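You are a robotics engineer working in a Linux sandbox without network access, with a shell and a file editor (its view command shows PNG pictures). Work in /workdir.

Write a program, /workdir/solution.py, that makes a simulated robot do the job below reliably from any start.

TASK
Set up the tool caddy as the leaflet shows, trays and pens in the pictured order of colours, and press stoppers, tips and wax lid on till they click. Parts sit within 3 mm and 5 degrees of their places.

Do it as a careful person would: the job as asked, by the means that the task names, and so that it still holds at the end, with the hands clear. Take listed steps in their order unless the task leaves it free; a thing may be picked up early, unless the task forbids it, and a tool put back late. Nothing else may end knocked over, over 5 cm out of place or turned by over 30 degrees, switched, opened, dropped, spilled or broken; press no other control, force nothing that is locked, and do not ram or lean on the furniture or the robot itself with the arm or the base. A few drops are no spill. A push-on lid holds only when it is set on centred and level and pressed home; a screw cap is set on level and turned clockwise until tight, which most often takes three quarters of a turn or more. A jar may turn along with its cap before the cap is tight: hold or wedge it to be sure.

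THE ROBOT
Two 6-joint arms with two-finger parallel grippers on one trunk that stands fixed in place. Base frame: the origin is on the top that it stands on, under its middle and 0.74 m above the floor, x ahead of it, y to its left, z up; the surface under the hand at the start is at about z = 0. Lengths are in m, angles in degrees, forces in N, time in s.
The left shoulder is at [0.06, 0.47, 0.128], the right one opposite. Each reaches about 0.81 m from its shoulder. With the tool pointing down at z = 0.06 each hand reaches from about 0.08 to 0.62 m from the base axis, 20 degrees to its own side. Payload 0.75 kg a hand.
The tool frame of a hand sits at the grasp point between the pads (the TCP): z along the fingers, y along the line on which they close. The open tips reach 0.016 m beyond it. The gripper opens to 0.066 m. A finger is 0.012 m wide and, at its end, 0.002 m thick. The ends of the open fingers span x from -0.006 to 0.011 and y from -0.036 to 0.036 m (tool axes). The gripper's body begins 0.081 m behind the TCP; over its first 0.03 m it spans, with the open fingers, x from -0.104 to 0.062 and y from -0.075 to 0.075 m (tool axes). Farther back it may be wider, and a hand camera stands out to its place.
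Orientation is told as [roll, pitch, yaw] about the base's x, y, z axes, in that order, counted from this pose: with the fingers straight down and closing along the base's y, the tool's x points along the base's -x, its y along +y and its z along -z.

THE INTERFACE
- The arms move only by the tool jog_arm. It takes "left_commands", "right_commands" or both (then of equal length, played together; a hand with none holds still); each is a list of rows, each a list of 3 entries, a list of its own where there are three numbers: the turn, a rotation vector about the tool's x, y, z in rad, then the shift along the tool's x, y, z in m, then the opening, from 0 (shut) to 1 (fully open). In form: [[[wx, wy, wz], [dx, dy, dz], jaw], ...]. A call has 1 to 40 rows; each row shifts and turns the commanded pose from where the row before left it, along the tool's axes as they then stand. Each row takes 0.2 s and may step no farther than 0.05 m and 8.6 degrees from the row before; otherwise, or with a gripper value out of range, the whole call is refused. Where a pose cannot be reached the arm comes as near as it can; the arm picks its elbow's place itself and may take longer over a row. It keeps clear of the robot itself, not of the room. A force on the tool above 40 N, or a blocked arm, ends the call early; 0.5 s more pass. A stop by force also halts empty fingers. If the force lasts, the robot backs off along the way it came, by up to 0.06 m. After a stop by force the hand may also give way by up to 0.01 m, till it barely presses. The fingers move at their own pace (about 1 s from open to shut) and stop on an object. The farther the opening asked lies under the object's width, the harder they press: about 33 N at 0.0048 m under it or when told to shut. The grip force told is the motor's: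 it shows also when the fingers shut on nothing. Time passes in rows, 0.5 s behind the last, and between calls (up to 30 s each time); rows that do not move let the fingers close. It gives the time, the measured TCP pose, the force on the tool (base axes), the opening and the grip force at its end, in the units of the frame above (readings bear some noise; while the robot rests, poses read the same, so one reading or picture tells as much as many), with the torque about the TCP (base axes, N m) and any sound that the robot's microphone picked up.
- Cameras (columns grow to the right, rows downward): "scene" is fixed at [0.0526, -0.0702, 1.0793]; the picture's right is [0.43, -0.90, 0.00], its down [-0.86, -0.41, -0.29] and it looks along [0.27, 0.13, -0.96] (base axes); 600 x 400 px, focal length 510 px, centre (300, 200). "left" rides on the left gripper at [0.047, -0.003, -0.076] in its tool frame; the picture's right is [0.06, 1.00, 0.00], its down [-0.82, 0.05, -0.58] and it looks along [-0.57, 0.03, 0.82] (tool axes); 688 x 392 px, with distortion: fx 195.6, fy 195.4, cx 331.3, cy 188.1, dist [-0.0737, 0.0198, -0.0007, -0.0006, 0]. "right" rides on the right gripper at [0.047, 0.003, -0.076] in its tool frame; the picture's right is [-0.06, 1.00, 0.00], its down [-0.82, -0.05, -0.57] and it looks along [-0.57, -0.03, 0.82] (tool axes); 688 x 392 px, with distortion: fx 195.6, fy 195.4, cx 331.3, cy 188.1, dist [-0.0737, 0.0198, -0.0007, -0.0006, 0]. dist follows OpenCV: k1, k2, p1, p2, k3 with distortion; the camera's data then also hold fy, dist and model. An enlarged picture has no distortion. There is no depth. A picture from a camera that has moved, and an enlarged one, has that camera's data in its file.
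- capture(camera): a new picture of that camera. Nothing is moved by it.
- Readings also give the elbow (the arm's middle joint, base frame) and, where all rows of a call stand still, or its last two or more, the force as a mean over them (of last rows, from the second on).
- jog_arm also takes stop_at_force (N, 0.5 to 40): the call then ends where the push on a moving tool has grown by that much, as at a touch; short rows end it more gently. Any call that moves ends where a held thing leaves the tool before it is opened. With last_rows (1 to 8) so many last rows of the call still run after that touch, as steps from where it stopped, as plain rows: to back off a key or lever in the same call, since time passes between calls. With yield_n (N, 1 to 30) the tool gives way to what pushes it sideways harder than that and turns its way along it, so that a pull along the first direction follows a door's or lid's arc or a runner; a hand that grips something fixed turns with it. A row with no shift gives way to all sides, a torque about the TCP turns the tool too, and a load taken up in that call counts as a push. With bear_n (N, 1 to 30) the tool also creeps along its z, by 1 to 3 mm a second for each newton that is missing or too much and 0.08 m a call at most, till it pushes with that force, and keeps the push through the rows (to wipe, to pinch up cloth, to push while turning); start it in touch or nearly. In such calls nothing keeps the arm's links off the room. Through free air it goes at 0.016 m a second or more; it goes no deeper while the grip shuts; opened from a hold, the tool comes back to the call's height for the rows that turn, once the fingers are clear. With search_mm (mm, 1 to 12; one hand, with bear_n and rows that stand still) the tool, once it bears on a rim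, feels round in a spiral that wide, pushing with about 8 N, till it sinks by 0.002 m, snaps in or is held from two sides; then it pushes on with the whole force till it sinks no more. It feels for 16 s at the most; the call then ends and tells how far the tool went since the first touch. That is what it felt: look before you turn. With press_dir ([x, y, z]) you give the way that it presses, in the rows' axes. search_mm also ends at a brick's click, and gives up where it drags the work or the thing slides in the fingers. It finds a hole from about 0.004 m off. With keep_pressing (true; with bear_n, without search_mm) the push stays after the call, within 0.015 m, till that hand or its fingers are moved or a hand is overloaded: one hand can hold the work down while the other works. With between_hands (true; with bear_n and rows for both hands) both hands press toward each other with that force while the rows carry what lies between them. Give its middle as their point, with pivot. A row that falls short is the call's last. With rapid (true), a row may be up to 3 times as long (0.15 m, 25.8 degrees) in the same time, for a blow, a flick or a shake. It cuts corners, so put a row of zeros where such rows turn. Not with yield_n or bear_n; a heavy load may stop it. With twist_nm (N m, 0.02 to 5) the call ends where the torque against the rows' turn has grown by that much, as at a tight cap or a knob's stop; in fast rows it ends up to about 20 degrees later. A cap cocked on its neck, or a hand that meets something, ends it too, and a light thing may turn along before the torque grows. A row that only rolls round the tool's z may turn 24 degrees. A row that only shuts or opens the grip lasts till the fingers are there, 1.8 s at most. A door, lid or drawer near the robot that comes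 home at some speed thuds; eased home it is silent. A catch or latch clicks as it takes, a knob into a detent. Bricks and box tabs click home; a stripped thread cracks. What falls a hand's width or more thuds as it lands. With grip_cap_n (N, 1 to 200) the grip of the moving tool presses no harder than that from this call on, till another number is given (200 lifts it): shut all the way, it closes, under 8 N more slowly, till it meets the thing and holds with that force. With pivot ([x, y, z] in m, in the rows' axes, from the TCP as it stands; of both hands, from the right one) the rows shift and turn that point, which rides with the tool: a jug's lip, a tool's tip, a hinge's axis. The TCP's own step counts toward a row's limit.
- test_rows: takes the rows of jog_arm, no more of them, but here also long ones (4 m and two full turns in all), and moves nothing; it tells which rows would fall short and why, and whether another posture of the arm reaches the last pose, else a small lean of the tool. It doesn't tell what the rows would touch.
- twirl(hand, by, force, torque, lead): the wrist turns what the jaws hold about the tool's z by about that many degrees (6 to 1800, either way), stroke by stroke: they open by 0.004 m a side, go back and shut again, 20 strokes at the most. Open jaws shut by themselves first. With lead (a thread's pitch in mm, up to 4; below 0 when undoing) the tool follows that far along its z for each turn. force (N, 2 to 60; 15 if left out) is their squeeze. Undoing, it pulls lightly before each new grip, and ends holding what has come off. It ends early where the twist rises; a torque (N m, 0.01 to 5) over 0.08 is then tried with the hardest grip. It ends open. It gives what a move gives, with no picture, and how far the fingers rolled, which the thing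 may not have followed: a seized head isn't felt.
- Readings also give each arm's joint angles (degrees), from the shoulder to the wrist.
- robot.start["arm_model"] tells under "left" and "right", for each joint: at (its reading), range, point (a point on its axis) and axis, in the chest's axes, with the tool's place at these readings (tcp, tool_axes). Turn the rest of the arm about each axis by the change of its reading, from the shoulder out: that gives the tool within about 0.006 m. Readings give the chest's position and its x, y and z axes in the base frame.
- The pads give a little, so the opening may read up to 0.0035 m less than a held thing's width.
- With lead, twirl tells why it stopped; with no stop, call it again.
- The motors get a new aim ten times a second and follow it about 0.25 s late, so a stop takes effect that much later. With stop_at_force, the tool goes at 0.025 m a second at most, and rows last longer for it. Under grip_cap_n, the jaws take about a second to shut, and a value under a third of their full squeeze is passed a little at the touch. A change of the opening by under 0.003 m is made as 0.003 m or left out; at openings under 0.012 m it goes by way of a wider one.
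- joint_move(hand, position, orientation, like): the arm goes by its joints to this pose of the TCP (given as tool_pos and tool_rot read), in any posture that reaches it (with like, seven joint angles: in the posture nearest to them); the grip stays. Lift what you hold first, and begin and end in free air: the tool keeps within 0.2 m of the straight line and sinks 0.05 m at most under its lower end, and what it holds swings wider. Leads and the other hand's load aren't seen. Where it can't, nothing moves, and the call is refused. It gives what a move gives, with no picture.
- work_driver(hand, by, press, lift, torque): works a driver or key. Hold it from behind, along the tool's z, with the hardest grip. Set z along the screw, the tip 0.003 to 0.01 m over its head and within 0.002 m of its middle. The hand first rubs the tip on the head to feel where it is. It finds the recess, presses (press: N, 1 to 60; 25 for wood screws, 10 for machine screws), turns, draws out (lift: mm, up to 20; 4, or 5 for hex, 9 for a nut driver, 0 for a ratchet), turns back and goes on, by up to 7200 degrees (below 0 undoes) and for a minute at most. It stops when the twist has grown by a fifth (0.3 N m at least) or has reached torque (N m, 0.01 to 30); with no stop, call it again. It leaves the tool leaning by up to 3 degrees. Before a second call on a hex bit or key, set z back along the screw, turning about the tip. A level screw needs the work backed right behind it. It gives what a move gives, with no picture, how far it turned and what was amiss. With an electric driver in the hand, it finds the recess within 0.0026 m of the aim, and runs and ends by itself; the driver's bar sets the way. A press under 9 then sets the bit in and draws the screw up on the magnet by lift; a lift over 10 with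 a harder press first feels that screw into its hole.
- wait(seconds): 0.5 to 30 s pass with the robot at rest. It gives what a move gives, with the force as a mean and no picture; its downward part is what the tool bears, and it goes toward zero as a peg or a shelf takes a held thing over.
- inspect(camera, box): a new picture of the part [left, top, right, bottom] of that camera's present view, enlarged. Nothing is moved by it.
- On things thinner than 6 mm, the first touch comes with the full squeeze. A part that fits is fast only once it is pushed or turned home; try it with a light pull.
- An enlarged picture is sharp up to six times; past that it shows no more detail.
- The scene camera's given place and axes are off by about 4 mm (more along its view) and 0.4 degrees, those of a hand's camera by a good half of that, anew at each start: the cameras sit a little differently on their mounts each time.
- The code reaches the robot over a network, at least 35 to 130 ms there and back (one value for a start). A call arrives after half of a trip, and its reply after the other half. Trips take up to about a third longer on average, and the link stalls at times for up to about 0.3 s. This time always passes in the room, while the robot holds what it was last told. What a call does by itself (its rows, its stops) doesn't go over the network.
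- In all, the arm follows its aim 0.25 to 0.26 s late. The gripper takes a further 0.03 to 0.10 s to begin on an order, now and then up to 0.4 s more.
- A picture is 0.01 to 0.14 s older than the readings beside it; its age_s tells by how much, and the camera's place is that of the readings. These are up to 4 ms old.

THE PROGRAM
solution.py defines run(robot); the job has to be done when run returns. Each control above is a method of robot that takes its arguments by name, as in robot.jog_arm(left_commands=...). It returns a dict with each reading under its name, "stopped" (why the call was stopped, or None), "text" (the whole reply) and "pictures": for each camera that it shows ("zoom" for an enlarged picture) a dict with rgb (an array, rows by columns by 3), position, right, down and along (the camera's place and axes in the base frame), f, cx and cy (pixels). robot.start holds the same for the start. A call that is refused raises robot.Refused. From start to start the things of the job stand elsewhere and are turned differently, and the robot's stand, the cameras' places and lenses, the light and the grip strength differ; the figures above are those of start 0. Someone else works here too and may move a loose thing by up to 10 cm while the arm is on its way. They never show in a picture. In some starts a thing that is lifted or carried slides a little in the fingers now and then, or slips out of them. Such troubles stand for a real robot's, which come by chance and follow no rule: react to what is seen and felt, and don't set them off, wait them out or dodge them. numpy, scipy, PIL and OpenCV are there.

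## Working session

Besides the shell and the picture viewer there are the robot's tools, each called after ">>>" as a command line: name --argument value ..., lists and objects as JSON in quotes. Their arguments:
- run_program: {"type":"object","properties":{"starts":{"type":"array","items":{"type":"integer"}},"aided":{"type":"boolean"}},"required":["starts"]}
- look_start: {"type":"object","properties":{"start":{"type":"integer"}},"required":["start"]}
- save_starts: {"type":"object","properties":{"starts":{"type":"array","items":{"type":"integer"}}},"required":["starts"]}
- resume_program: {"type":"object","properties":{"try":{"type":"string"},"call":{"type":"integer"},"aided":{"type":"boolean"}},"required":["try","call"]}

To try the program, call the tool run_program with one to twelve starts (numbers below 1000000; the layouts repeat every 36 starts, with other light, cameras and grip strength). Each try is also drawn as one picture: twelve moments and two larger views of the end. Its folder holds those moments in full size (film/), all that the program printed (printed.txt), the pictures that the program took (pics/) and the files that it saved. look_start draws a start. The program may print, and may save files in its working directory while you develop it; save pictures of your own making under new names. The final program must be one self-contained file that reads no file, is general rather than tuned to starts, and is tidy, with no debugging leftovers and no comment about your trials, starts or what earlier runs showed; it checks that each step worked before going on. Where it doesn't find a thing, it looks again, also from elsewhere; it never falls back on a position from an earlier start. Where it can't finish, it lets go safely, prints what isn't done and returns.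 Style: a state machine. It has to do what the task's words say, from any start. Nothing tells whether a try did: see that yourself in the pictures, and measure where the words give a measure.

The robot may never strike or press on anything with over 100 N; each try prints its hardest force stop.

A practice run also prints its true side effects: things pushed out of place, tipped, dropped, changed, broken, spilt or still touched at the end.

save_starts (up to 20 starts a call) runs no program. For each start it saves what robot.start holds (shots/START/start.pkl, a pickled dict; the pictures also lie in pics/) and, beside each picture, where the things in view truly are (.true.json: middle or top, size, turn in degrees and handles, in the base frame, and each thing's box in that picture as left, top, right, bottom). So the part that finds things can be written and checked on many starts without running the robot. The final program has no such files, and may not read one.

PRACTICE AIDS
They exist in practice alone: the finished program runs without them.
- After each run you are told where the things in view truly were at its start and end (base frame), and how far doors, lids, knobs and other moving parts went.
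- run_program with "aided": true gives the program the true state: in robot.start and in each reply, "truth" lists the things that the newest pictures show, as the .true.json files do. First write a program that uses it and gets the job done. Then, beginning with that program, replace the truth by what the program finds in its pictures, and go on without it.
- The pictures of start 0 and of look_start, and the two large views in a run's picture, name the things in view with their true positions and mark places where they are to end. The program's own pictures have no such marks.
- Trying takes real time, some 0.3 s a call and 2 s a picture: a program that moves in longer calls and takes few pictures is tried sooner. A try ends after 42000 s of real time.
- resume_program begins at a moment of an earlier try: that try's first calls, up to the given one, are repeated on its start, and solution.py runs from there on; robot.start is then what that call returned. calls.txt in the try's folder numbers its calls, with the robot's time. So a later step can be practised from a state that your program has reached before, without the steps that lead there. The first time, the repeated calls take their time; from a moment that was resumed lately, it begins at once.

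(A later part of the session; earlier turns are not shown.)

```bash
cd /workdir && ls -la && ls src runs v && cat src/geom.py src/fit.py
```

```text
total 74940
drwxr-xr-x  9 agent agent     4096 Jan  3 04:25 .
drwxr-xr-x 22 root  root      4096 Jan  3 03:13 ..
drwxr-xr-x  2 agent agent     4096 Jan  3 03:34 __pycache__
-rw-r--r--  1 agent agent   186358 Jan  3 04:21 cal.pkl
-rw-r--r--  1 agent agent   209126 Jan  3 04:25 cal2.pkl
-rw-r--r--  1 agent agent     1854 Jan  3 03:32 dev.py
-rw-r--r--  1 agent agent     5954 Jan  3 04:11 leaf.pkl
-rw-r--r--  1 agent agent 56519096 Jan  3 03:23 log6.pkl
-rw-r--r--  1 agent agent 19715735 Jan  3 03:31 log7.pkl
-rw-r--r--  1 agent agent      325 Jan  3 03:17 mont.py
drwxr-xr-x  2 agent agent     4096 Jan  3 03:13 pics
drwxr-xr-x 19 agent agent     4096 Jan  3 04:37 runs
-rw-r--r--  1 agent agent     5763 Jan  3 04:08 shapes_dev.py
drwxr-xr-x 38 agent agent     4096 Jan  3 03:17 shots
-rw-r--r--  1 agent agent     2409 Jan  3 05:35 solution.py
drwxr-xr-x  3 agent agent     4096 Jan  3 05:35 src
drwxr-xr-x  3 agent agent     4096 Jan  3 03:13 start0
-rw-r--r--  1 agent agent      646 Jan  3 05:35 t1.py
-rw-r--r--  1 agent agent     1365 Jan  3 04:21 t2.py
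-rw-r--r--  1 agent agent     2347 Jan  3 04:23 t3.py
-rw-r--r--  1 agent agent     1981 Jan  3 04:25 t4.py
-rw-r--r--  1 agent agent     1172 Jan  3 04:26 t5.py
-rw-r--r--  1 agent agent      753 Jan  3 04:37 t6.py
-rw-r--r--  1 agent agent     2002 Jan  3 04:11 t7.py
-rw-r--r--  1 agent agent      959 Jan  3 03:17 truthlist.py
drwxr-xr-x  2 agent agent     4096 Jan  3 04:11 v
runs:
002_start1
004_start13
005_start13
006_start13
007_start13
008_start13
009_start13
010_start0
010_start3
010_start5
011_start0
011_start1
012_start0
013_start0
013_start1
013_start2
013_start4

src:
__pycache__
arm.py
fit.py
geom.py
parts.py

v:
a.png
b.png
c.png
m0.png
m1.png
m2.png
m3.png
ref.png
import math

import cv2
import numpy as np

# ---------------------------------------------------------------- geometry

RAD = math.pi / 180
X, Y, Z = np.eye(3)
TOOL_DOWN = np.diag([-1.0, 1.0, -1.0])


def unit(v):
    v = np.asarray(v, float)
    return v / (np.linalg.norm(v) + 1e-12)


def rot(w):
    """Rotation matrix of a rotation vector."""
    return cv2.Rodrigues(np.asarray(w, float).reshape(3, 1))[0]


def rotvec(R):
    return cv2.Rodrigues(np.ascontiguousarray(R[:3, :3], float))[0].ravel()


def rx(a):
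    c, s = math.cos(a), math.sin(a)
    return np.array([[1, 0, 0], [0, c, -s], [0, s, c]])


def ry(a):
    c, s = math.cos(a), math.sin(a)
    return np.array([[c, 0, s], [0, 1, 0], [-s, 0, c]])


def rz(a):
    c, s = math.cos(a), math.sin(a)
    return np.array([[c, -s, 0], [s, c, 0], [0, 0, 1]])


def pose(R=None, p=None):
    T = np.eye(4)
    if R is not None:
        T[:3, :3] = R
    if p is not None:
        T[:3, 3] = p
    return T


def inv(T):
    R = T[:3, :3].T
    return pose(R, -R @ T[:3, 3])


def apply(T, P):
    return np.asarray(P, float) @ T[:3, :3].T + T[:3, 3]


def shifted(T, d):
    """The pose moved by d in the base frame."""
    return pose(T[:3, :3], T[:3, 3] + np.asarray(d, float))


def gap(A, B):
    """Distance (m) and angle (rad) between two poses."""
    return (float(np.linalg.norm(A[:3, 3] - B[:3, 3])),
            float(np.linalg.norm(rotvec(A[:3, :3].T @ B[:3, :3]))))


def blend(A, B, s):
    w = rotvec(A[:3, :3].T @ B[:3, :3])
    return pose(A[:3, :3] @ rot(w * s), A[:3, 3] + s * (B[:3, 3] - A[:3, 3]))


def wrap(a):
    return (a + math.pi) % (2 * math.pi) - math.pi


def heading(v):
    return math.atan2(v[1], v[0])


def from_rpy(rpy):
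    r, p, y = np.asarray(rpy, float) * RAD
    return rz(y) @ ry(p) @ rx(r) @ TOOL_DOWN


def to_rpy(R):
    M = R[:3, :3] @ TOOL_DOWN
    return [math.atan2(M[2, 1], M[2, 2]) / RAD,
            -math.asin(max(-1.0, min(1.0, M[2, 0]))) / RAD,
            math.atan2(M[1, 0], M[0, 0]) / RAD]


# -------------------------------------------------------------- kinematics

class Chain:
    """Kinematics of one arm: six joints with a spherical wrist."""

    UPPER_BEND = math.atan2(0.06, 0.3)
    FLANGE = np.array([[0.0, 0, 1], [0, 1, 0], [-1, 0, 0]])
    USED = [0, 1, 3, 4, 5, 6]

    def __init__(self, model, chest):
        points = np.array(model["point"])
        self.side = 1.0 if model["axis"][0][2] > 0 else -1.0
        self.shoulder = points[1] + np.asarray(chest)
        self.upper = float(np.linalg.norm(points[3] - points[1]))
        self.fore = float(np.linalg.norm(points[5] - points[3]))
        self.hand = float(np.linalg.norm(np.array(model["tcp"]) - points[5]))
        self.low, self.high = (np.array(model["range"])[self.USED] * RAD).T

    def frames(self, q):
        """Joint axes, a point on each, and the pose of the tool."""
        s = self.side
        R1 = rz(s * q[0])
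        lean = q[1] + self.UPPER_BEND
        elbow = self.shoulder + self.upper * (R1 @ [math.sin(lean), 0, math.cos(lean)])
        R3 = R1 @ ry(q[1] + q[2] - math.pi / 2)
        wrist = elbow + self.fore * R3[:, 0]
        R4 = R3 @ rx(s * q[3])
        R6 = R4 @ ry(q[4]) @ rx(s * q[5])
        axes = np.array([s * Z, R1[:, 1], R1[:, 1], s * R3[:, 0], R4[:, 1], s * R6[:, 0]])
        points = np.array([self.shoulder, self.shoulder, elbow, wrist, wrist, wrist])
        return axes, points, pose(R6 @ self.FLANGE, wrist + self.hand * R6[:, 0])

    def forward(self, q):
        return self.frames(q)[2]

    def jacobian(self, q):
        """Rows: the tool's shift, then its turn, both in base axes."""
        axes, points, T = self.frames(q)
        return np.vstack([np.cross(axes, T[:3, 3] - points).T, axes.T])

    def solve(self, T, flipped=False):
        """Joint angles for a tool pose (elbow up), ranges unchecked; None beyond reach."""
        d = T[:3, 3] - self.hand * T[:3, 2] - self.shoulder
        a, b, c = self.upper, self.fore, math.sqrt(d @ d)
        if not abs(a - b) + 0.02 < c < a + b:
            return None
        turn = math.atan2(d[1], d[0])
        lean = (math.atan2(math.hypot(d[0], d[1]), d[2])
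                - math.acos((a * a + c * c - b * b) / (2 * a * c)))
        q2 = lean - self.UPPER_BEND
        q3 = math.pi - math.acos((a * a + b * b - c * c) / (2 * a * b)) + self.UPPER_BEND
        M = (rz(turn) @ ry(q2 + q3 - math.pi / 2)).T @ T[:3, :3] @ self.FLANGE.T
        k = -1.0 if flipped else 1.0
        q5 = k * math.acos(max(-1.0, min(1.0, M[0, 0])))
        q4 = math.atan2(k * M[1, 0], -k * M[2, 0])
        q6 = math.atan2(k * M[0, 1], k * M[0, 2])
        s = self.side
        return np.array([s * turn, q2, q3, s * q4, q5, s * q6])

    def nearest(self, T, like):
        """The solution in the same wrist posture as the joint angles like."""
        found = [q for q in (self.solve(T), self.solve(T, True)) if q is not None]
        if not found:
            return None
        found = [like + wrap(q - like) for q in found]
        return min(found, key=lambda q: np.abs(q - like).sum())

    def margin(self, q):
        return float(min((q - self.low).min(), (self.high - q).min()))
from geom import *

# ------------------------------------------------------ pictures and models

class View:
    """An undistorted picture with its pinhole camera (pose: camera to base)."""

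    def __init__(self, picture, camera_pose=None):
        self.rgb = np.ascontiguousarray(picture["rgb"])
        self.height, self.width = self.rgb.shape[:2]
        self.f = float(picture["f"])
        self.centre = np.array([picture["cx"], picture["cy"]], float) - 0.5
        self.pose = camera_of(picture) if camera_pose is None else camera_pose
        self._smooth = {}

    def project(self, P):
        C = apply(inv(self.pose), P)
        return self.f * C[..., :2] / np.maximum(C[..., 2:], 1e-4) + self.centre

    def rays(self, uv):
        d = (np.asarray(uv, float) - self.centre) / self.f
        return np.concatenate([d, np.ones(d.shape[:-1] + (1,))], -1) @ self.pose[:3, :3].T

    def on_level(self, uv, z):
        """Where the rays through these pixels meet the level plane at height z."""
        d, eye = self.rays(uv), self.pose[:3, 3]
        return eye + d * ((z - eye[2]) / np.minimum(d[..., 2:], -1e-6))

    def inside(self, uv, border=0):
        return ((uv[..., 0] >= border) & (uv[..., 0] <= self.width - 1 - border)
                & (uv[..., 1] >= border) & (uv[..., 1] <= self.height - 1 - border))

    def pixels_per_m(self, point):
        return self.f / max(0.02, apply(inv(self.pose), point)[2])

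    def smooth(self, sigma):
        """Blurred brightness and two colour differences."""
        if sigma not in self._smooth:
            mix = np.array([[0.33, 0.34, 0.33], [0.7, -0.7, 0], [0.4, 0.4, -0.8]], np.float32)
            image = cv2.transform(self.rgb.astype(np.float32), mix)
            self._smooth[sigma] = cv2.GaussianBlur(image, (0, 0), sigma)
        return self._smooth[sigma]


def camera_of(picture):
    u, _, vt = np.linalg.svd(np.array([picture["right"], picture["down"], picture["along"]]).T)
    return pose(u @ vt, picture["position"])


def sample(image, uv):
    uv = np.asarray(uv, np.float32)
    flat = uv.reshape(-1, 2)
    rows = -(-len(flat) // 1024)
    grid = np.zeros((rows * 1024, 2), np.float32)
    grid[:len(flat)] = flat
    out = cv2.remap(image, grid.reshape(rows, 1024, 2), None, cv2.INTER_LINEAR,
                    borderMode=cv2.BORDER_REPLICATE)
    return out.reshape((-1,) + image.shape[2:])[:len(flat)].reshape(uv.shape[:-1] + image.shape[2:])


class Shape:
    """A body as its edges (with both face normals) and its triangles."""

    def __init__(self):
        self.edges = np.zeros((0, 4, 3))
        self.weight = np.zeros(0)
        self.outline_only = np.zeros(0, bool)
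        self.triangles = np.zeros((0, 3, 3))

    def loft(self, rings, weights=None, sides=1.0, curved=False, ends=(-Z, Z), caps=(True, True)):
        """Adds the surface through rings that run anticlockwise, seen from the last one."""
        rings = np.asarray(rings, float)
        after = np.roll(rings, -1, 1)
        normals = np.cross(after[1:] - rings[:-1], rings[1:] - after[:-1])
        normals /= np.linalg.norm(normals, axis=2, keepdims=True) + 1e-15
        count = rings.shape[1]
        faces = np.concatenate([np.broadcast_to(ends[0], (1, count, 3)), normals,
                                np.broadcast_to(ends[1], (1, count, 3))])
        weights = np.ones(len(rings)) if weights is None else np.asarray(weights, float)
        sides = np.broadcast_to(sides, (len(rings) - 1, count))
        around = np.stack([rings, after, faces[:-1], faces[1:]], 2).reshape(-1, 4, 3)
        upward = np.stack([rings[:-1], rings[1:], normals, np.roll(normals, 1, 1)], 2).reshape(-1, 4, 3)
        weight = np.r_[np.repeat(weights, count), sides.ravel()]
        outline = np.r_[np.repeat(weights < 0, count), np.full(len(upward), curved) | (sides.ravel() < 0)]
        keep = weight != 0
        self.edges = np.concatenate([self.edges, np.concatenate([around, upward])[keep]])
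        self.weight = np.r_[self.weight, np.abs(weight[keep])]
        self.outline_only = np.r_[self.outline_only, outline[keep]]
        coarse = rings[:, ::3] if curved else rings
        after = np.roll(coarse, -1, 1)
        parts = [self.triangles,
                 np.stack([coarse[:-1], after[:-1], after[1:]], 2).reshape(-1, 3, 3),
                 np.stack([coarse[:-1], after[1:], coarse[1:]], 2).reshape(-1, 3, 3)]
        for ring, capped in zip(coarse[[0, -1]], caps):
            if capped:
                parts.append(np.stack([np.broadcast_to(ring[0], ring[2:].shape), ring[1:-1], ring[2:]], 1))
        self.triangles = np.concatenate(parts)
        return self

    def prism(self, outline, low, high, **options):
        return self.loft([level(outline, low), level(outline, high)], **options)

    def hollow(self, outline, low, high, **options):
        """Adds a pocket that is open at the top."""
        return self.loft([level(outline, low)[::-1], level(outline, high)[::-1]],
                         ends=(Z, Z), caps=(False, False), **options)

    def turned(self, profile, **options):
        """Adds a body of revolution from (radius, height) pairs."""
        return self.loft([level(circle(r), z) for r, z in profile], curved=True, **options)

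    @property
    def vertices(self):
        return self.triangles.reshape(-1, 3)

    def points(self, eye, spacing):
        """Points on the edges that face the eye: edge numbers and places along them."""
        a, b, n1, n2 = self.edges.transpose(1, 0, 2)
        sight = eye - (a + b) / 2
        sight /= np.linalg.norm(sight, axis=1, keepdims=True)
        front1, front2 = (n1 * sight).sum(1) > 0, (n2 * sight).sum(1) > 0
        concave = (np.cross(n1, n2) * (b - a)).sum(1) > 1e-9
        seen = np.where(self.outline_only, (front1 ^ front2) & ~concave,
                        np.where(concave, front1 & front2, front1 | front2))
        length = np.linalg.norm(np.cross(b - a, sight), axis=1) * seen
        ends = np.cumsum(length)
        marks = np.arange(spacing / 2, ends[-1], spacing)
        index = np.searchsorted(ends, marks)
        return index, 1 - (ends[index] - marks) / length[index]

    def at(self, index, share):
        a, b = self.edges[index, 0], self.edges[index, 1]
        return a + share[:, None] * (b - a), (b - a) / np.linalg.norm(b - a, axis=1, keepdims=True)

    def hides(self, P, eye, clear=0.0006):
        """Which of the points (in this shape's frame) the shape hides from the eye."""
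        a, b, c = (self.triangles - eye).transpose(1, 0, 2)
        sides = np.stack([np.cross(a, b), np.cross(b, c), np.cross(c, a)])
        volume = (sides[0] * c).sum(1)
        sides = (sides * np.sign(volume)[:, None]).astype(np.float32)
        d = P - eye
        reach = np.linalg.norm(d, axis=1)
        s0, s1, s2 = (d / reach[:, None]).astype(np.float32) @ sides.transpose(0, 2, 1)
        hit = (s0 > 0) & (s1 > 0) & (s2 > 0)
        return (hit & (np.abs(volume) < (s0 + s1 + s2) * (reach[:, None] - clear))).any(1)


def level(outline, z):
    outline = np.asarray(outline, float)
    return np.c_[outline, np.full(len(outline), z)]


def circle(radius, centre=(0, 0), count=48):
    a = np.arange(count) * 2 * math.pi / count
    return np.c_[np.cos(a), np.sin(a)] * radius + centre


def rectangle(x0, x1, y0, y1):
    return np.array([[x0, y0], [x1, y0], [x1, y1], [x0, y1]], float)


def mirrored(half):
    """A whole outline from its right half, given from front to back."""
    half = np.asarray(half, float)
    return np.vstack([half, half[::-1] * [-1, 1]])


# ------------------------------------------------------------ edge fitting

def cover(view, bodies, grow=0):
    """Mask of the pixels that convex bodies (arrays of corners in the base frame) cover."""
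    mask = np.zeros((view.height, view.width), np.uint8)
    for corners in bodies:
        ahead = apply(inv(view.pose), corners)[:, 2] > 0.004
        if ahead.sum() >= 3:
            uv = np.clip(view.project(corners[ahead]), -8000, 8000)
            cv2.fillConvexPoly(mask, cv2.convexHull(np.round(uv).astype(np.int32)), 1)
    return cv2.dilate(mask, np.ones((2 * grow + 1,) * 2, np.uint8)) if grow else mask


class Trace:
    """The visible edge points of posed shapes in one view, and the picture's edges near them."""

    def __init__(self, view, T, group, blockers=(), mask=None, count=320):
        self.view = view
        bodies = [(shape, T @ place) for shape, place in group] + list(blockers)
        eye = view.pose[:3, 3]
        middle = view.on_level([view.width / 2, view.height / 2], T[2, 3])
        size = max(np.ptp(shape.vertices, axis=0).max() for shape, _ in group)
        near = T[:3, 3] if size < 0.15 or np.linalg.norm(middle - T[:3, 3]) > 0.2 else middle
        self.scale = view.pixels_per_m(near)
        spacing = max(3.0 / self.scale, min(size, view.width / self.scale) / 90)
        found = []
        for number, (shape, place) in enumerate(group):
            index, share = shape.points(apply(inv(T @ place), eye), spacing)
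            P, D = shape.at(index, share)
            found.append(np.c_[apply(place, P), D @ place[:3, :3].T, shape.weight[index],
                               np.full(len(P), number), index, share])
        rows = np.vstack(found)
        world = apply(T, rows[:, :3])
        uv = view.project(world)
        keep = view.inside(uv, 3) & (apply(inv(view.pose), world)[:, 2] > 0.02)
        if mask is not None:
            keep &= sample(mask, uv) == 0
        rows = rows[keep]
        rows = rows[np.unique(np.linspace(0, len(rows) - 1, min(len(rows), 2 * count)).astype(int))]
        for shape, place in bodies:
            if len(rows):
                back = inv(place)
                rows = rows[~shape.hides(apply(back @ T, rows[:, :3]), apply(back, eye))]
        self.P, self.D, self.weight, self.source = rows[:, :3], rows[:, 3:6], rows[:, 6], rows[:, 7:]

    def __len__(self):
        return len(self.P)

    def lines(self, T):
        """Picture positions and unit normals of the points at this pose."""
        uv = self.view.project(apply(T, self.P))
        along = self.view.project(apply(T, self.P + 1e-4 * self.D)) - uv
        along /= np.linalg.norm(along, axis=1, keepdims=True) + 1e-12
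        return uv, along[:, ::-1] * [1, -1]

    def search(self, T, radius, most=4):
        """Finds the strongest edges of the picture across each point, within radius pixels."""
        self.uv, self.normal = self.lines(T)
        step = 0.5 if radius <= 8 else 1.0 if radius <= 20 else 2.0
        steps = np.arange(-radius - 2 * step, radius + 2.5 * step, step)
        across = self.uv[:, None] + steps[:, None] * self.normal[:, None]
        along = self.normal[:, None, ::-1] * [1, -1] * (1 + step)
        image = self.view.smooth(0.4 + 0.8 * step)
        profile = sum(sample(image, across + k * along) for k in (-1, 0, 1)) / 3
        slope = np.linalg.norm(profile[:, 2:] - profile[:, :-2], axis=2) / (2 * step)
        before, here, behind = slope[:, :-2], slope[:, 1:-1], slope[:, 2:]
        contrast = here * (0.6 + 0.8 * step) / (25 + profile[:, 2:-2, 0])
        contrast = np.where((here >= before) & (here > behind), contrast, 0)
        best = np.argsort(-contrast, axis=1)[:, :most]
        pick = lambda a: np.take_along_axis(a, best, 1)
        bend = np.minimum(pick(before) - 2 * pick(here) + pick(behind), -1e-6)
        self.offset = steps[2:-2][best] + step * np.clip((pick(before) - pick(behind)) / (2 * bend), -1, 1)
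        self.strength = pick(contrast) ** 2 / (pick(contrast) ** 2 + 0.02 ** 2)

    def match(self, T, sigma):
        """Distance to the likeliest edges, the weight of each point, and the Jacobian."""
        M = inv(self.view.pose) @ T
        C = apply(M, self.P)
        uv = self.view.f * C[:, :2] / C[:, 2:] + self.view.centre
        miss = self.offset - ((uv - self.uv) * self.normal).sum(1, keepdims=True)
        likely = self.strength * np.exp(-0.5 * (miss / sigma) ** 2)
        total = likely.sum(1) + 1e-9
        pull = np.c_[self.normal, -(self.normal * C[:, :2]).sum(1) / C[:, 2]] * (self.view.f / C[:, 2:])
        pull = pull @ M[:3, :3]
        return ((likely * miss).sum(1) / total, self.weight * total / (total + 0.3),
                np.c_[pull, np.cross(self.P, pull)])

    def best_shift(self, T, radius):
        """The shift in the picture, within radius pixels, that puts most points on edges."""
        step = max(1.0, radius / 12)
        image = self.view.smooth(round(0.4 + 0.6 * step, 1))
        light = (0.6 + 0.6 * step) / (25 + image[..., :1])
        gx = cv2.Sobel(image, -1, 1, 0, ksize=1) * light / 2
        gy = cv2.Sobel(image, -1, 0, 1, ksize=1) * light / 2
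        tensor = np.stack([(gx * gx).sum(2), (gx * gy).sum(2), (gy * gy).sum(2)], 2)
        few = slice(None, None, 1 + len(self) // 160)
        uv, n = (a[few] for a in self.lines(T))
        span = np.arange(-radius, radius + step / 2, step)
        shifts = np.stack(np.meshgrid(span, span), -1).reshape(-1, 2)
        t = sample(tensor, uv + shifts[:, None])
        across = t[..., 0] * n[:, 0] ** 2 + 2 * t[..., 1] * n[:, 0] * n[:, 1] + t[..., 2] * n[:, 1] ** 2
        power = np.maximum(across - 3 * (t[..., 0] + t[..., 2] - across), 0)
        score = (power / (power + 0.035 ** 2)) @ self.weight[few]
        return shifts[np.argmax(score * (1 - 0.12 * (shifts ** 2).sum(1) / radius ** 2))]


def nudged(T, step):
    return T @ pose(rot(step[3:]), step[:3])


def offset_of(T0, T):
    D = inv(T0) @ T
    return np.r_[D[:3, 3], rotvec(D)]


class Fit:
    """A fitted pose, the share of edge points that the picture bears out, and its information."""

    def __init__(self, T, score=0.0, information=None, traces=()):
        self.T, self.score, self.traces = T, score, traces
        self.information = np.zeros((6, 6)) if information is None else information


def fit_pose(views, group, T0, prior, reach, blockers=(), masks=None, slide=0.0):
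    """Fits rigidly joined shapes to the edges in the views.

    prior is the 6 x 6 information about the pose (shift, then turn, in its own axes),
    reach how far (m) an edge may lie from its guess, slide how far the whole may.
    """
    masks = masks or [None] * len(views)
    T = T0

    def trace():
        found = [Trace(v, T, group, blockers, m) for v, m in zip(views, masks)]
        return [t for t in found if len(t) >= 12]

    traces = trace()
    if traces and slide:
        first = traces[0]
        shift = first.best_shift(T, max(4.0, slide * first.scale))
        uv, normal = first.lines(T)
        first.search(T, 2)
        J = first.match(T, 1.0)[2]
        H = J.T @ J / len(J) * 4 + prior + np.diag([0, 0, 0, 1e5, 1e5, 1e5])
        T = nudged(T, np.linalg.solve(H, J.T @ (normal @ shift) / len(J) * 4))
        traces = trace()
    H = np.zeros((6, 6))
    for stage, share in enumerate((1.0, 0.45, 0.0)):
        if stage == 2:
            traces = trace()
        if not traces:
            return Fit(T0)
        radii = [float(np.clip(reach * share * t.scale, 3.0, 40.0)) for t in traces]
        for t, radius in zip(traces, radii):
            t.search(T, radius)
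        for narrowing in (0.55, 0.55, 0.45, 0.45, 0.35, 0.3, 0.25, 0.25):
            H, g = np.zeros((6, 6)), np.zeros(6)
            for t, radius in zip(traces, radii):
                sigma = max(0.8, radius * narrowing)
                miss, weight, J = t.match(T, sigma)
                weight = weight * min(1.0, 40 / len(t)) / (0.5 * sigma) ** 2
                H += (J.T * weight) @ J
                g += J.T @ (weight * miss)
            T = nudged(T, np.linalg.solve(H + prior, g - prior @ offset_of(T0, T)))
    weights = [t.match(T, 1.0)[1].sum() * 1.3 / t.weight.sum() for t in traces]
    return Fit(T, float(np.average(weights, weights=[len(t) for t in traces])), H, traces)


def spread(shift, turn):
    """Information for a pose known to these shifts (m) and turns (degrees) in its own axes."""
    return np.diag(1 / np.r_[np.broadcast_to(shift, 3), np.broadcast_to(turn, 3) * RAD] ** 2)
```

```bash
cd /workdir && cat src/arm.py src/parts.py solution.py
```

```text
from fit import *

# ---------------------------------------------------------------- the arms

FULL_OPENING = 0.066


class Arm:
    """One arm with its hand camera: calibrated kinematics and moves that allow for friction."""

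    # Prior spreads: the stand's shift and turn, the joints' zeros, the camera's shift and turn.
    SPREAD = np.r_[0.006, 0.006, 0.002, np.array([0.3, 0.3, 0.3, 1.5, 0.4, 0.5, 2.5, 2.5, 2.5]) * RAD,
                   [0.003] * 3, [0.25 * RAD] * 3]
    STIFFNESS = np.array([30.0, 58.0, 170.0, 30.0, 40.0, 20.0])

    def __init__(self, robot, name):
        start = robot.start
        self.robot, self.name = robot, name
        self.chain = Chain(start["arm_model"][name], start["chest position"])
        self.note(start)
        self.aim, self.bias, self.jaw = self.q.copy(), np.zeros(6), 1.0
        self.optics = {k: v for k, v in start["pictures"][name].items() if k != "rgb"}
        self.size = np.array(start["pictures"][name]["rgb"].shape[1::-1])
        self.drawn_mount = inv(self.chain.forward(self.q)) @ camera_of(self.optics)
        self.calibrate(np.zeros(len(self.SPREAD)))

    # Kinematics

    def calibrate(self, errors):
        self.errors = errors
        shoulder = pose(None, self.chain.shoulder)
        self.stand = nudged(shoulder, errors[:6]) @ inv(shoulder)
        self.zeros = errors[6:12]
        self.mount = nudged(self.drawn_mount, errors[12:])

    def tool(self, q=None):
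        """The true pose of the tool at these joint readings."""
        return self.stand @ self.chain.forward((self.q if q is None else q) + self.zeros)

    def camera(self, q=None):
        return self.tool(q) @ self.mount

    def solve(self, T):
        """Joint readings for a true tool pose; None out of reach or near a singular posture."""
        q = self.chain.solve(inv(self.stand) @ T)
        if q is None:
            return None
        q = q - self.zeros
        usable = (self.chain.margin(q) > 4 * RAD and q[2] > 30 * RAD and q[4] > 12 * RAD
                  and abs(q[3]) < 140 * RAD)
        return q if usable else None

    def line(self, start, goal, step=0.01):
        """Joint readings along a straight move of the tool; None if it leaves the reach."""
        distance, angle = gap(start, goal)
        count = max(1, math.ceil(distance / step), math.ceil(angle / (3 * RAD)))
        path = [self.solve(blend(start, goal, (k + 1) / count)) for k in range(count)]
        if any(q is None for q in path) or np.abs(np.diff(path, axis=0)).max(initial=0) > 0.6:
            return None
        return path

    # Friction

    def play(self, q):
        """Where each joint rests against its aim under gravity, and half its dead band."""
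        axes, points, T = self.chain.frames(q)
        torque = np.zeros(6)
        for weight, at, last in ((7.8, 0.3 * points[1] + 0.7 * points[2], 2),
                                 (7.4, (points[2] + points[3]) / 2, 3),
                                 (8.3, apply(T, [-0.018, 0, -0.115]), 6)):
            torque[:last] -= weight * np.cross(axes, at - points)[:last, 2]
        sag = np.array([0, 0.22, 0.4, -0.05, -0.04, 0]) + np.array([0, 0.153, 0, 0.6, 0.6, 0.5]) * torque
        band = np.array([0.13, 0.5 + 0.08 * abs(torque[1]), 0.42, 0.15, 0.22, 0.14])
        return sag * RAD, band * RAD

    def lead(self):
        """How far each aim lies ahead of its joint."""
        return self.aim - self.q + self.play(self.q)[0] - self.bias

    # Commands

    def fuse(self, reading):
        """The joint angles that agree best with their own readings and with a reading of the tool."""
        T = self.chain.forward(self.joints)
        miss = np.r_[reading[:3, 3] - T[:3, 3], rotvec(reading[:3, :3] @ T[:3, :3].T)]
        J = self.chain.jacobian(self.joints)
        noise = spread(0.00012, 0.12)
        return self.joints + np.linalg.solve(J.T @ noise @ J + np.eye(6) / (0.04 * RAD) ** 2, J.T @ noise @ miss)

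    def note(self, reply):
        self.joints = np.array(reply[self.name + "_joint angles"])[Chain.USED] * RAD
        self.q = self.fuse(pose(from_rpy(reply[self.name + "_tool_rot"]), reply[self.name + "_tool_pos"]))
        self.width = reply[self.name + "_grip_width"]
        self.force = np.array(reply.get(self.name + "_mean force") or reply[self.name + "_wrist_force"])
        self.reply = reply

    def reset(self, q):
        """Goes to q by the joints, after which the arm's aim is known again."""
        T = self.chain.forward(q)
        self.note(self.robot.joint_move(hand=self.name, position=T[:3, 3].tolist(), orientation=to_rpy(T),
                                        like=np.insert(q / RAD, 2, 0.0).tolist()))
        self.aim, self.bias = q.copy(), np.zeros(6)

    def send(self, aims, jaw=None, **options):
        """Plays joint aims as rows. False if the robot ended the call early."""
        self.jaw = self.jaw if jaw is None else float(np.clip(jaw, 0, 1))
        rows, at, before = [], self.chain.forward(self.aim), self.aim
        for aim in aims:
            distance, angle = gap(self.chain.forward(before), self.chain.forward(aim))
            count = max(1, math.ceil(distance / 0.04), math.ceil(angle / (7 * RAD)),
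                        math.ceil(np.abs(aim - before).max() / (10 * RAD)))
            for k in range(count):
                step = offset_of(at, self.chain.forward(before + (aim - before) * (k + 1) / count)).round(4)
                rows.append([step[3:].tolist(), step[:3].tolist(), self.jaw])
                at = nudged(at, step)
            before = aim
        self.heard = ""
        for first in range(0, len(rows), 40):
            self.note(self.robot.jog_arm(**{self.name + "_commands": rows[first:first + 40]}, **options))
            self.heard += self.reply["text"]
            if self.reply["stopped"]:
                return False
        self.aim = before
        return True

    def follow(self, path, jaw=None, free=True):
        """Takes the joints along a path, each led through its dead band first."""
        lead, start = self.lead(), self.q
        aims, before, run = [], start, np.zeros(6)
        for q in path:
            move = q - before
            sag, band = self.play(q)
            way = np.sign(move)
            least = band * np.where(np.abs(run + move) > 1.0 * RAD, 1.0, 0.9)
            wanted = np.where(np.abs(move) > 0.015 * RAD, way * np.clip(way * lead, least, band + 0.3 * RAD),
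                              np.clip(lead, -0.8 * band, 0.8 * band))
            if not aims and np.abs(wanted - lead).max() > 0.2 * RAD:
                aims.append(start - self.play(start)[0] + self.bias + lead + 0.8 * (wanted - lead))
            aims.append(q - sag + self.bias + wanted)
            run = np.where(run * move >= 0, run + move, move)
            lead, before = wanted, q
        if not self.send(aims, jaw):
            return False
        if free:
            slid = np.abs(run) - np.sign(run) * (before - self.q) > 1.0 * RAD
            self.bias += 0.25 * np.where(slid, self.lead() - np.sign(run) * self.play(self.q)[1], 0)
        return True

    def correction(self, T, point=None):
        """Joint readings that bring the tool, foremost a point fixed to it, to T; the wrist does the fine part."""
        now = self.tool()
        arm = np.zeros(3) if point is None else now[:3, :3] @ point
        turn = rotvec(T[:3, :3] @ now[:3, :3].T)
        miss = np.r_[T[:3, 3] - now[:3, 3] + np.cross(turn, arm), turn]
        J = self.chain.jacobian(self.q + self.zeros)
        J[:3] += np.cross(J[3:].T, arm).T
        scale = 1 / np.array([0.0002, 0.0002, 0.0008, 0.5 * RAD, 0.5 * RAD, 0.15 * RAD])
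        lead, band = self.lead(), self.play(self.q)[1]
        doubt = (np.abs(J * scale[:, None]) ** 2).sum(0) * (0.035 * RAD) ** 2
        best = None
        for chosen in range(8):
            used = np.r_[[chosen >> j & 1 for j in range(3)], 1, 1, 1].astype(bool)
            move = np.zeros(6)
            move[used] = np.linalg.lstsq(J[:, used] * scale[:, None], miss * scale, rcond=None)[0]
            cost = (((J @ move - miss) * scale) ** 2).sum() + (doubt * used * np.where(move * lead < 0.5 * band * np.abs(move), 4, 1)).sum()
            if best is None or cost < best[0]:
                best = cost, move
        return self.q + best[1]

    def look(self, points=None, most=6.0):
        """An enlarged picture that holds these points (base frame), or the whole view."""
        low, high = np.zeros(2), self.size.astype(float)
        if points is not None:
            C = apply(inv(self.camera()), points)
            xy = np.clip(C[:, :2] / np.maximum(C[:, 2:], 0.01), -2, 2)
            square = np.minimum((xy ** 2).sum(1, keepdims=True), 4)
            k1, k2 = self.optics["dist"][:2]
            uv = xy * (1 + k1 * square + k2 * square ** 2) * self.optics["f"] + [self.optics["cx"], self.optics["cy"]]
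            uv = np.clip(uv, 0, self.size)
            half = self.size * max(0.5 / most, (np.ptp(uv, axis=0) / self.size).max() / 2)
            middle = np.clip((uv.min(0) + uv.max(0)) / 2, half, self.size - half)
            low, high = middle - half, middle + half
        return self.zoom(np.r_[low, high])

    def zoom(self, box):
        picture = self.robot.inspect(camera=self.name, box=[int(round(b)) for b in box])["pictures"]["zoom"]
        q = self.fuse(camera_of(picture) @ inv(self.drawn_mount))
        view = View(picture, self.camera(q))
        view.arm, view.q, view.opening = self, q, self.width
        return view
from fit import *

# ---------------------------------------------------- the things of the job

MM = 0.001
POCKET_FLOOR = 0.012
HOLE_FLOOR = 0.008
TRAY_SEATS = [pose(None, [x * MM, -0.026, POCKET_FLOOR]) for x in (-96, -32, 32, 96)]
PEN_SEATS = [pose(None, [x * MM, 0.058, HOLE_FLOOR]) for x in (-96, -36, 24)]
POT_SEAT = pose(None, [0.096, 0.058, POCKET_FLOOR])
STOPPER_SEAT = pose(None, [0, 0.0371, 0.002])
LID_SEAT = pose(None, [0, 0, 0.0145])
TIP_SEAT = pose(None, [0, 0, 0.103])


def caddy_shape():
    shape = Shape().prism(rectangle(-132, 132, -83, 83) * MM, 0, 0.018, weights=[0.5, 1], caps=(False, False))
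    shape.prism(rectangle(-132, 54, 30, 83) * MM, 0.018, 0.034, weights=[0.5, 1], ends=(Z, Z))
    pocket = mirrored([[23.15, -46.6], [23.15, 12.25], [10.9, 46.65]]) * MM
    for seat in TRAY_SEATS:
        shape.hollow(pocket + seat[:2, 3], POCKET_FLOOR, 0.018)
    for seat in PEN_SEATS:
        shape.hollow(circle(0.00735, seat[:2, 3]), HOLE_FLOOR, 0.034, curved=True, sides=0, weights=[0, 1])
    return shape.hollow(circle(0.01755, POT_SEAT[:2, 3]), POCKET_FLOOR, 0.018, curved=True, sides=0)


def tray_shape():
    base = mirrored([[22.6, -46], [22.6, 12], [10.5, 46]]) * MM
    wall = mirrored([[22.6, -46], [22.6, 12], [10.55, 28.1], [10.55, 46], [6.05, 46], [6.05, 42.6],
                     [8.45, 42.6], [8.45, 31.7], [6.05, 31.7], [6.05, 29.35], [8.45, 29.35],
                     [8.46, 27.4], [20.5, 11.4], [20.5, -43.8]]) * MM
    shape = Shape().prism(base, 0, 0.002, weights=[0.6, 0.3], sides=0, caps=(False, False))
    return shape.prism(wall, 0.002, 0.017, weights=[0.3, 1], sides=0.5, ends=(Z, Z), caps=(False, False))


def stopper_shape():
    rings = [(6.8, 3.7, 0), (8.1, 5, 2.05), (8.1, 5, 27), (7.0, 3.6, 28)]
    return Shape().loft([level(rectangle(-x, x, -y, y), z) * MM for x, y, z in rings])


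def tip_shape():
    shape = Shape().turned(np.array([(3.1, 1.2), (4.56, 0), (7, 0), (7, 13.06), (4.96, 16.04)]) * MM,
                           weights=[1, 1, 1, 0.5, 1])
    return shape.prism(rectangle(-5.34, 5.34, -1.45, 1.45) * MM, 0.01604, 0.0258, weights=[0, 1])


def pot_shape():
    profile = np.array([(17, 0), (17, 14.05), (15, 14.06), (15, 19), (14.04, 20.1), (12.86, 20.11)]) * MM
    return Shape().turned(profile, weights=[1, 1, 0.01, 0.01, 1, 1])


def lid_shape():
    return Shape().turned(np.array([(17.5, 0), (17.5, 10), (16.3, 11)]) * MM)


def pen_shape():
    shape = Shape().turned(np.array([(4.65, 0), (6.9, 2), (6.9, 100), (6.1, 103)]) * MM, weights=[1, -1, -1, 1])
    return shape.turned(np.array([(2.9, 103), (2.9, 109.5), (2.3, 111.2), (1, 112)]) * MM, weights=[0, -1, -1, -1])


class Kind:
    """A sort of thing: its shape, colours and the number of its turns about z that look alike."""

    def __init__(self, name, shape, colours, turns):
        self.name, self.shape, self.colours, self.turns = name, shape, colours, turns
        self.group = [(shape, np.eye(4))]
        low, high = shape.vertices.min(0), shape.vertices.max(0)
        self.middle, self.half = (low + high) / 2, (high - low) / 2
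        self.corners = box_points(low, high, 1.0)
        self.hull = np.unique(shape.vertices, axis=0)

    def resting(self, R, middle, floor=0.0):
        """The pose with this orientation that has its middle over a point and rests at floor."""
        T = pose(R, np.r_[middle[:2], 0] - R @ self.middle)
        return shifted(T, Z * (floor - apply(T, self.hull)[:, 2].min()))


def box_points(low, high, spacing):
    """Points over the surface of a box, its corners included."""
    axes = [np.linspace(a, b, math.ceil((b - a) / spacing) + 1) for a, b in zip(low, high)]
    grid = np.stack(np.meshgrid(*axes), -1).reshape(-1, 3)
    return grid[(np.isclose(grid, low) | np.isclose(grid, high)).any(1)]


ROUND = 12
CADDY = Kind("caddy", caddy_shape(), ["wood"], 1)
TRAY = Kind("tray", tray_shape(), ["green", "white", "pink", "blue"], 1)
STOPPER = Kind("stopper", stopper_shape(), ["yellow"] * 4, 2)
POT = Kind("wax pot", pot_shape(), ["wax"], ROUND)
LID = Kind("lid", lid_shape(), ["red"], ROUND)
PEN = Kind("pen", pen_shape(), ["purple", "orange", "teal"], ROUND)
TIP = Kind("tip", tip_shape(), ["white"] * 3, 2)

# ------------------------------------------------------------------ the hand

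FINGER_END = np.array([0.0037, 0, 0.0153])
# Sections of a finger: z, the span in x, and its inner and outer face beyond the opening.
FINGER = np.array([(15.3, -1.3, 8.7, -0.2, 1.4), (-20, -14.3, 15.5, 3.4, 17.8),
                   (-45, -29, 29, 6, 28), (-80, -24, 24, 8, 28)]) * MM
HAND_BOXES = np.array([[(-25, -78, -104), (25, 78, -80)], [(25, -14, -104), (61, 14, -78)],
                       [(-47, -35, -200), (27, 35, -104)], [(-106, -27, -148), (-47, 27, -106)]]) * MM


def finger_corners(opening, side, heights=FINGER[:, 0]):
    x0, x1, inner, outer = (np.interp(-heights, -FINGER[:, 0], FINGER[:, k]) for k in range(1, 5))
    return np.vstack([np.c_[x, side * (opening / 2 + y), heights] for x in (x0, x1) for y in (inner, outer)])
import sys,time; sys.path.insert(0,'/workdir')
from dev import *
from arm import *
from parts import *
def aimed(arm,eye,target,up):
    z=unit(np.asarray(target,float)-eye); x=unit(np.cross(z,up)); R=np.c_[x,np.cross(z,x),z]
    return pose(R@rx(-27*RAD),eye)@inv(arm.mount)
def run(robot):
    rng=np.random.default_rng(1); t0=time.time()
    arms=[Arm(robot,'left'),Arm(robot,'right')]
    c=[t for t in robot.start['truth'] if t['name']=='tool caddy'][0]
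    C=pose(rz(c['yaw']*RAD),c['centre'][:2]+[0]); log=dict(C=C,start={k:v for k,v in robot.start.items()},views=[])
    park=[a.solve(pose(TOOL_DOWN,[0.33,a.chain.shoulder[1],0.3])) for a in arms]
    for a,q in zip(arms,park): a.reset(q)
    def keep(tag,v):
        log['views'].append(dict(tag=tag,h=v.arm.name,q=v.q,opening=v.opening,pic=dict(rgb=v.rgb,f=v.f,cx=v.centre[0]+.5,cy=v.centre[1]+.5)))
    for a,qp in zip(arms,park):
        y=0.33 if a.name=='left' else -0.25
        for ex,tx in ((0.2,0.06),(0.27,0.25),(0.38,0.43),(0.45,0.61)):
            q=a.solve(aimed(a,np.array([ex,y,0.39]),[tx,y,0],-X))
            if q is None: print('no',a.name,ex); continue
            a.follow([q,q]); print(np.round(q/RAD),a.tool()[:3,3])
            for l in (20,214,408): keep('survey',a.zoom([l,0,l+260,148]))
        q=a.solve(aimed(a,np.array([0.2,a.chain.side*0.15,0.42]),[0.56,0.05,0.12],-X))
        if q is not None: a.follow([q,q]); keep('leaf',a.zoom([130,0,550,239]))
        qs=[]
        while len(qs)<60:
            tilt=rng.uniform(0,50)*RAD; az=rng.uniform(-180,180)*RAD
            d=np.array([math.sin(tilt)*math.cos(az),math.sin(tilt)*math.sin(az),math.cos(tilt)])
            T=aimed(a,C[:3,3]+d*rng.uniform(0.24,0.36),C[:3,3],rz(rng.uniform(-3.2,3.2))@X)
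            q=a.solve(T)
            if q is None: continue
            body=apply(T,[[x,y,z] for x in(-.104,.062) for y in(-.075,.075) for z in (-.081,-.2)]+[[0,0,.016]])
            if body[:,2].min()<0.12 or (body[:,0]-0.58*np.minimum(body[:,2],.3)).max()>0.39 or body[:,0].min()<0.1: continue
            qs.append(q)
        ch=[qs[0]]
        while len(ch)<7: ch.append(max(qs,key=lambda q:min(np.linalg.norm((q-p)*[2,2,1,1,1,.5]) for p in ch)))
        for q in sorted(ch,key=lambda q:q[5]):
            a.follow([q,q]); keep('cal',a.look(apply(C,CADDY.corners*[1.2,1.3,1])))
        a.follow([qp])
    pickle.dump(log,open('log.pkl','wb')); print(time.time()-t0)
```

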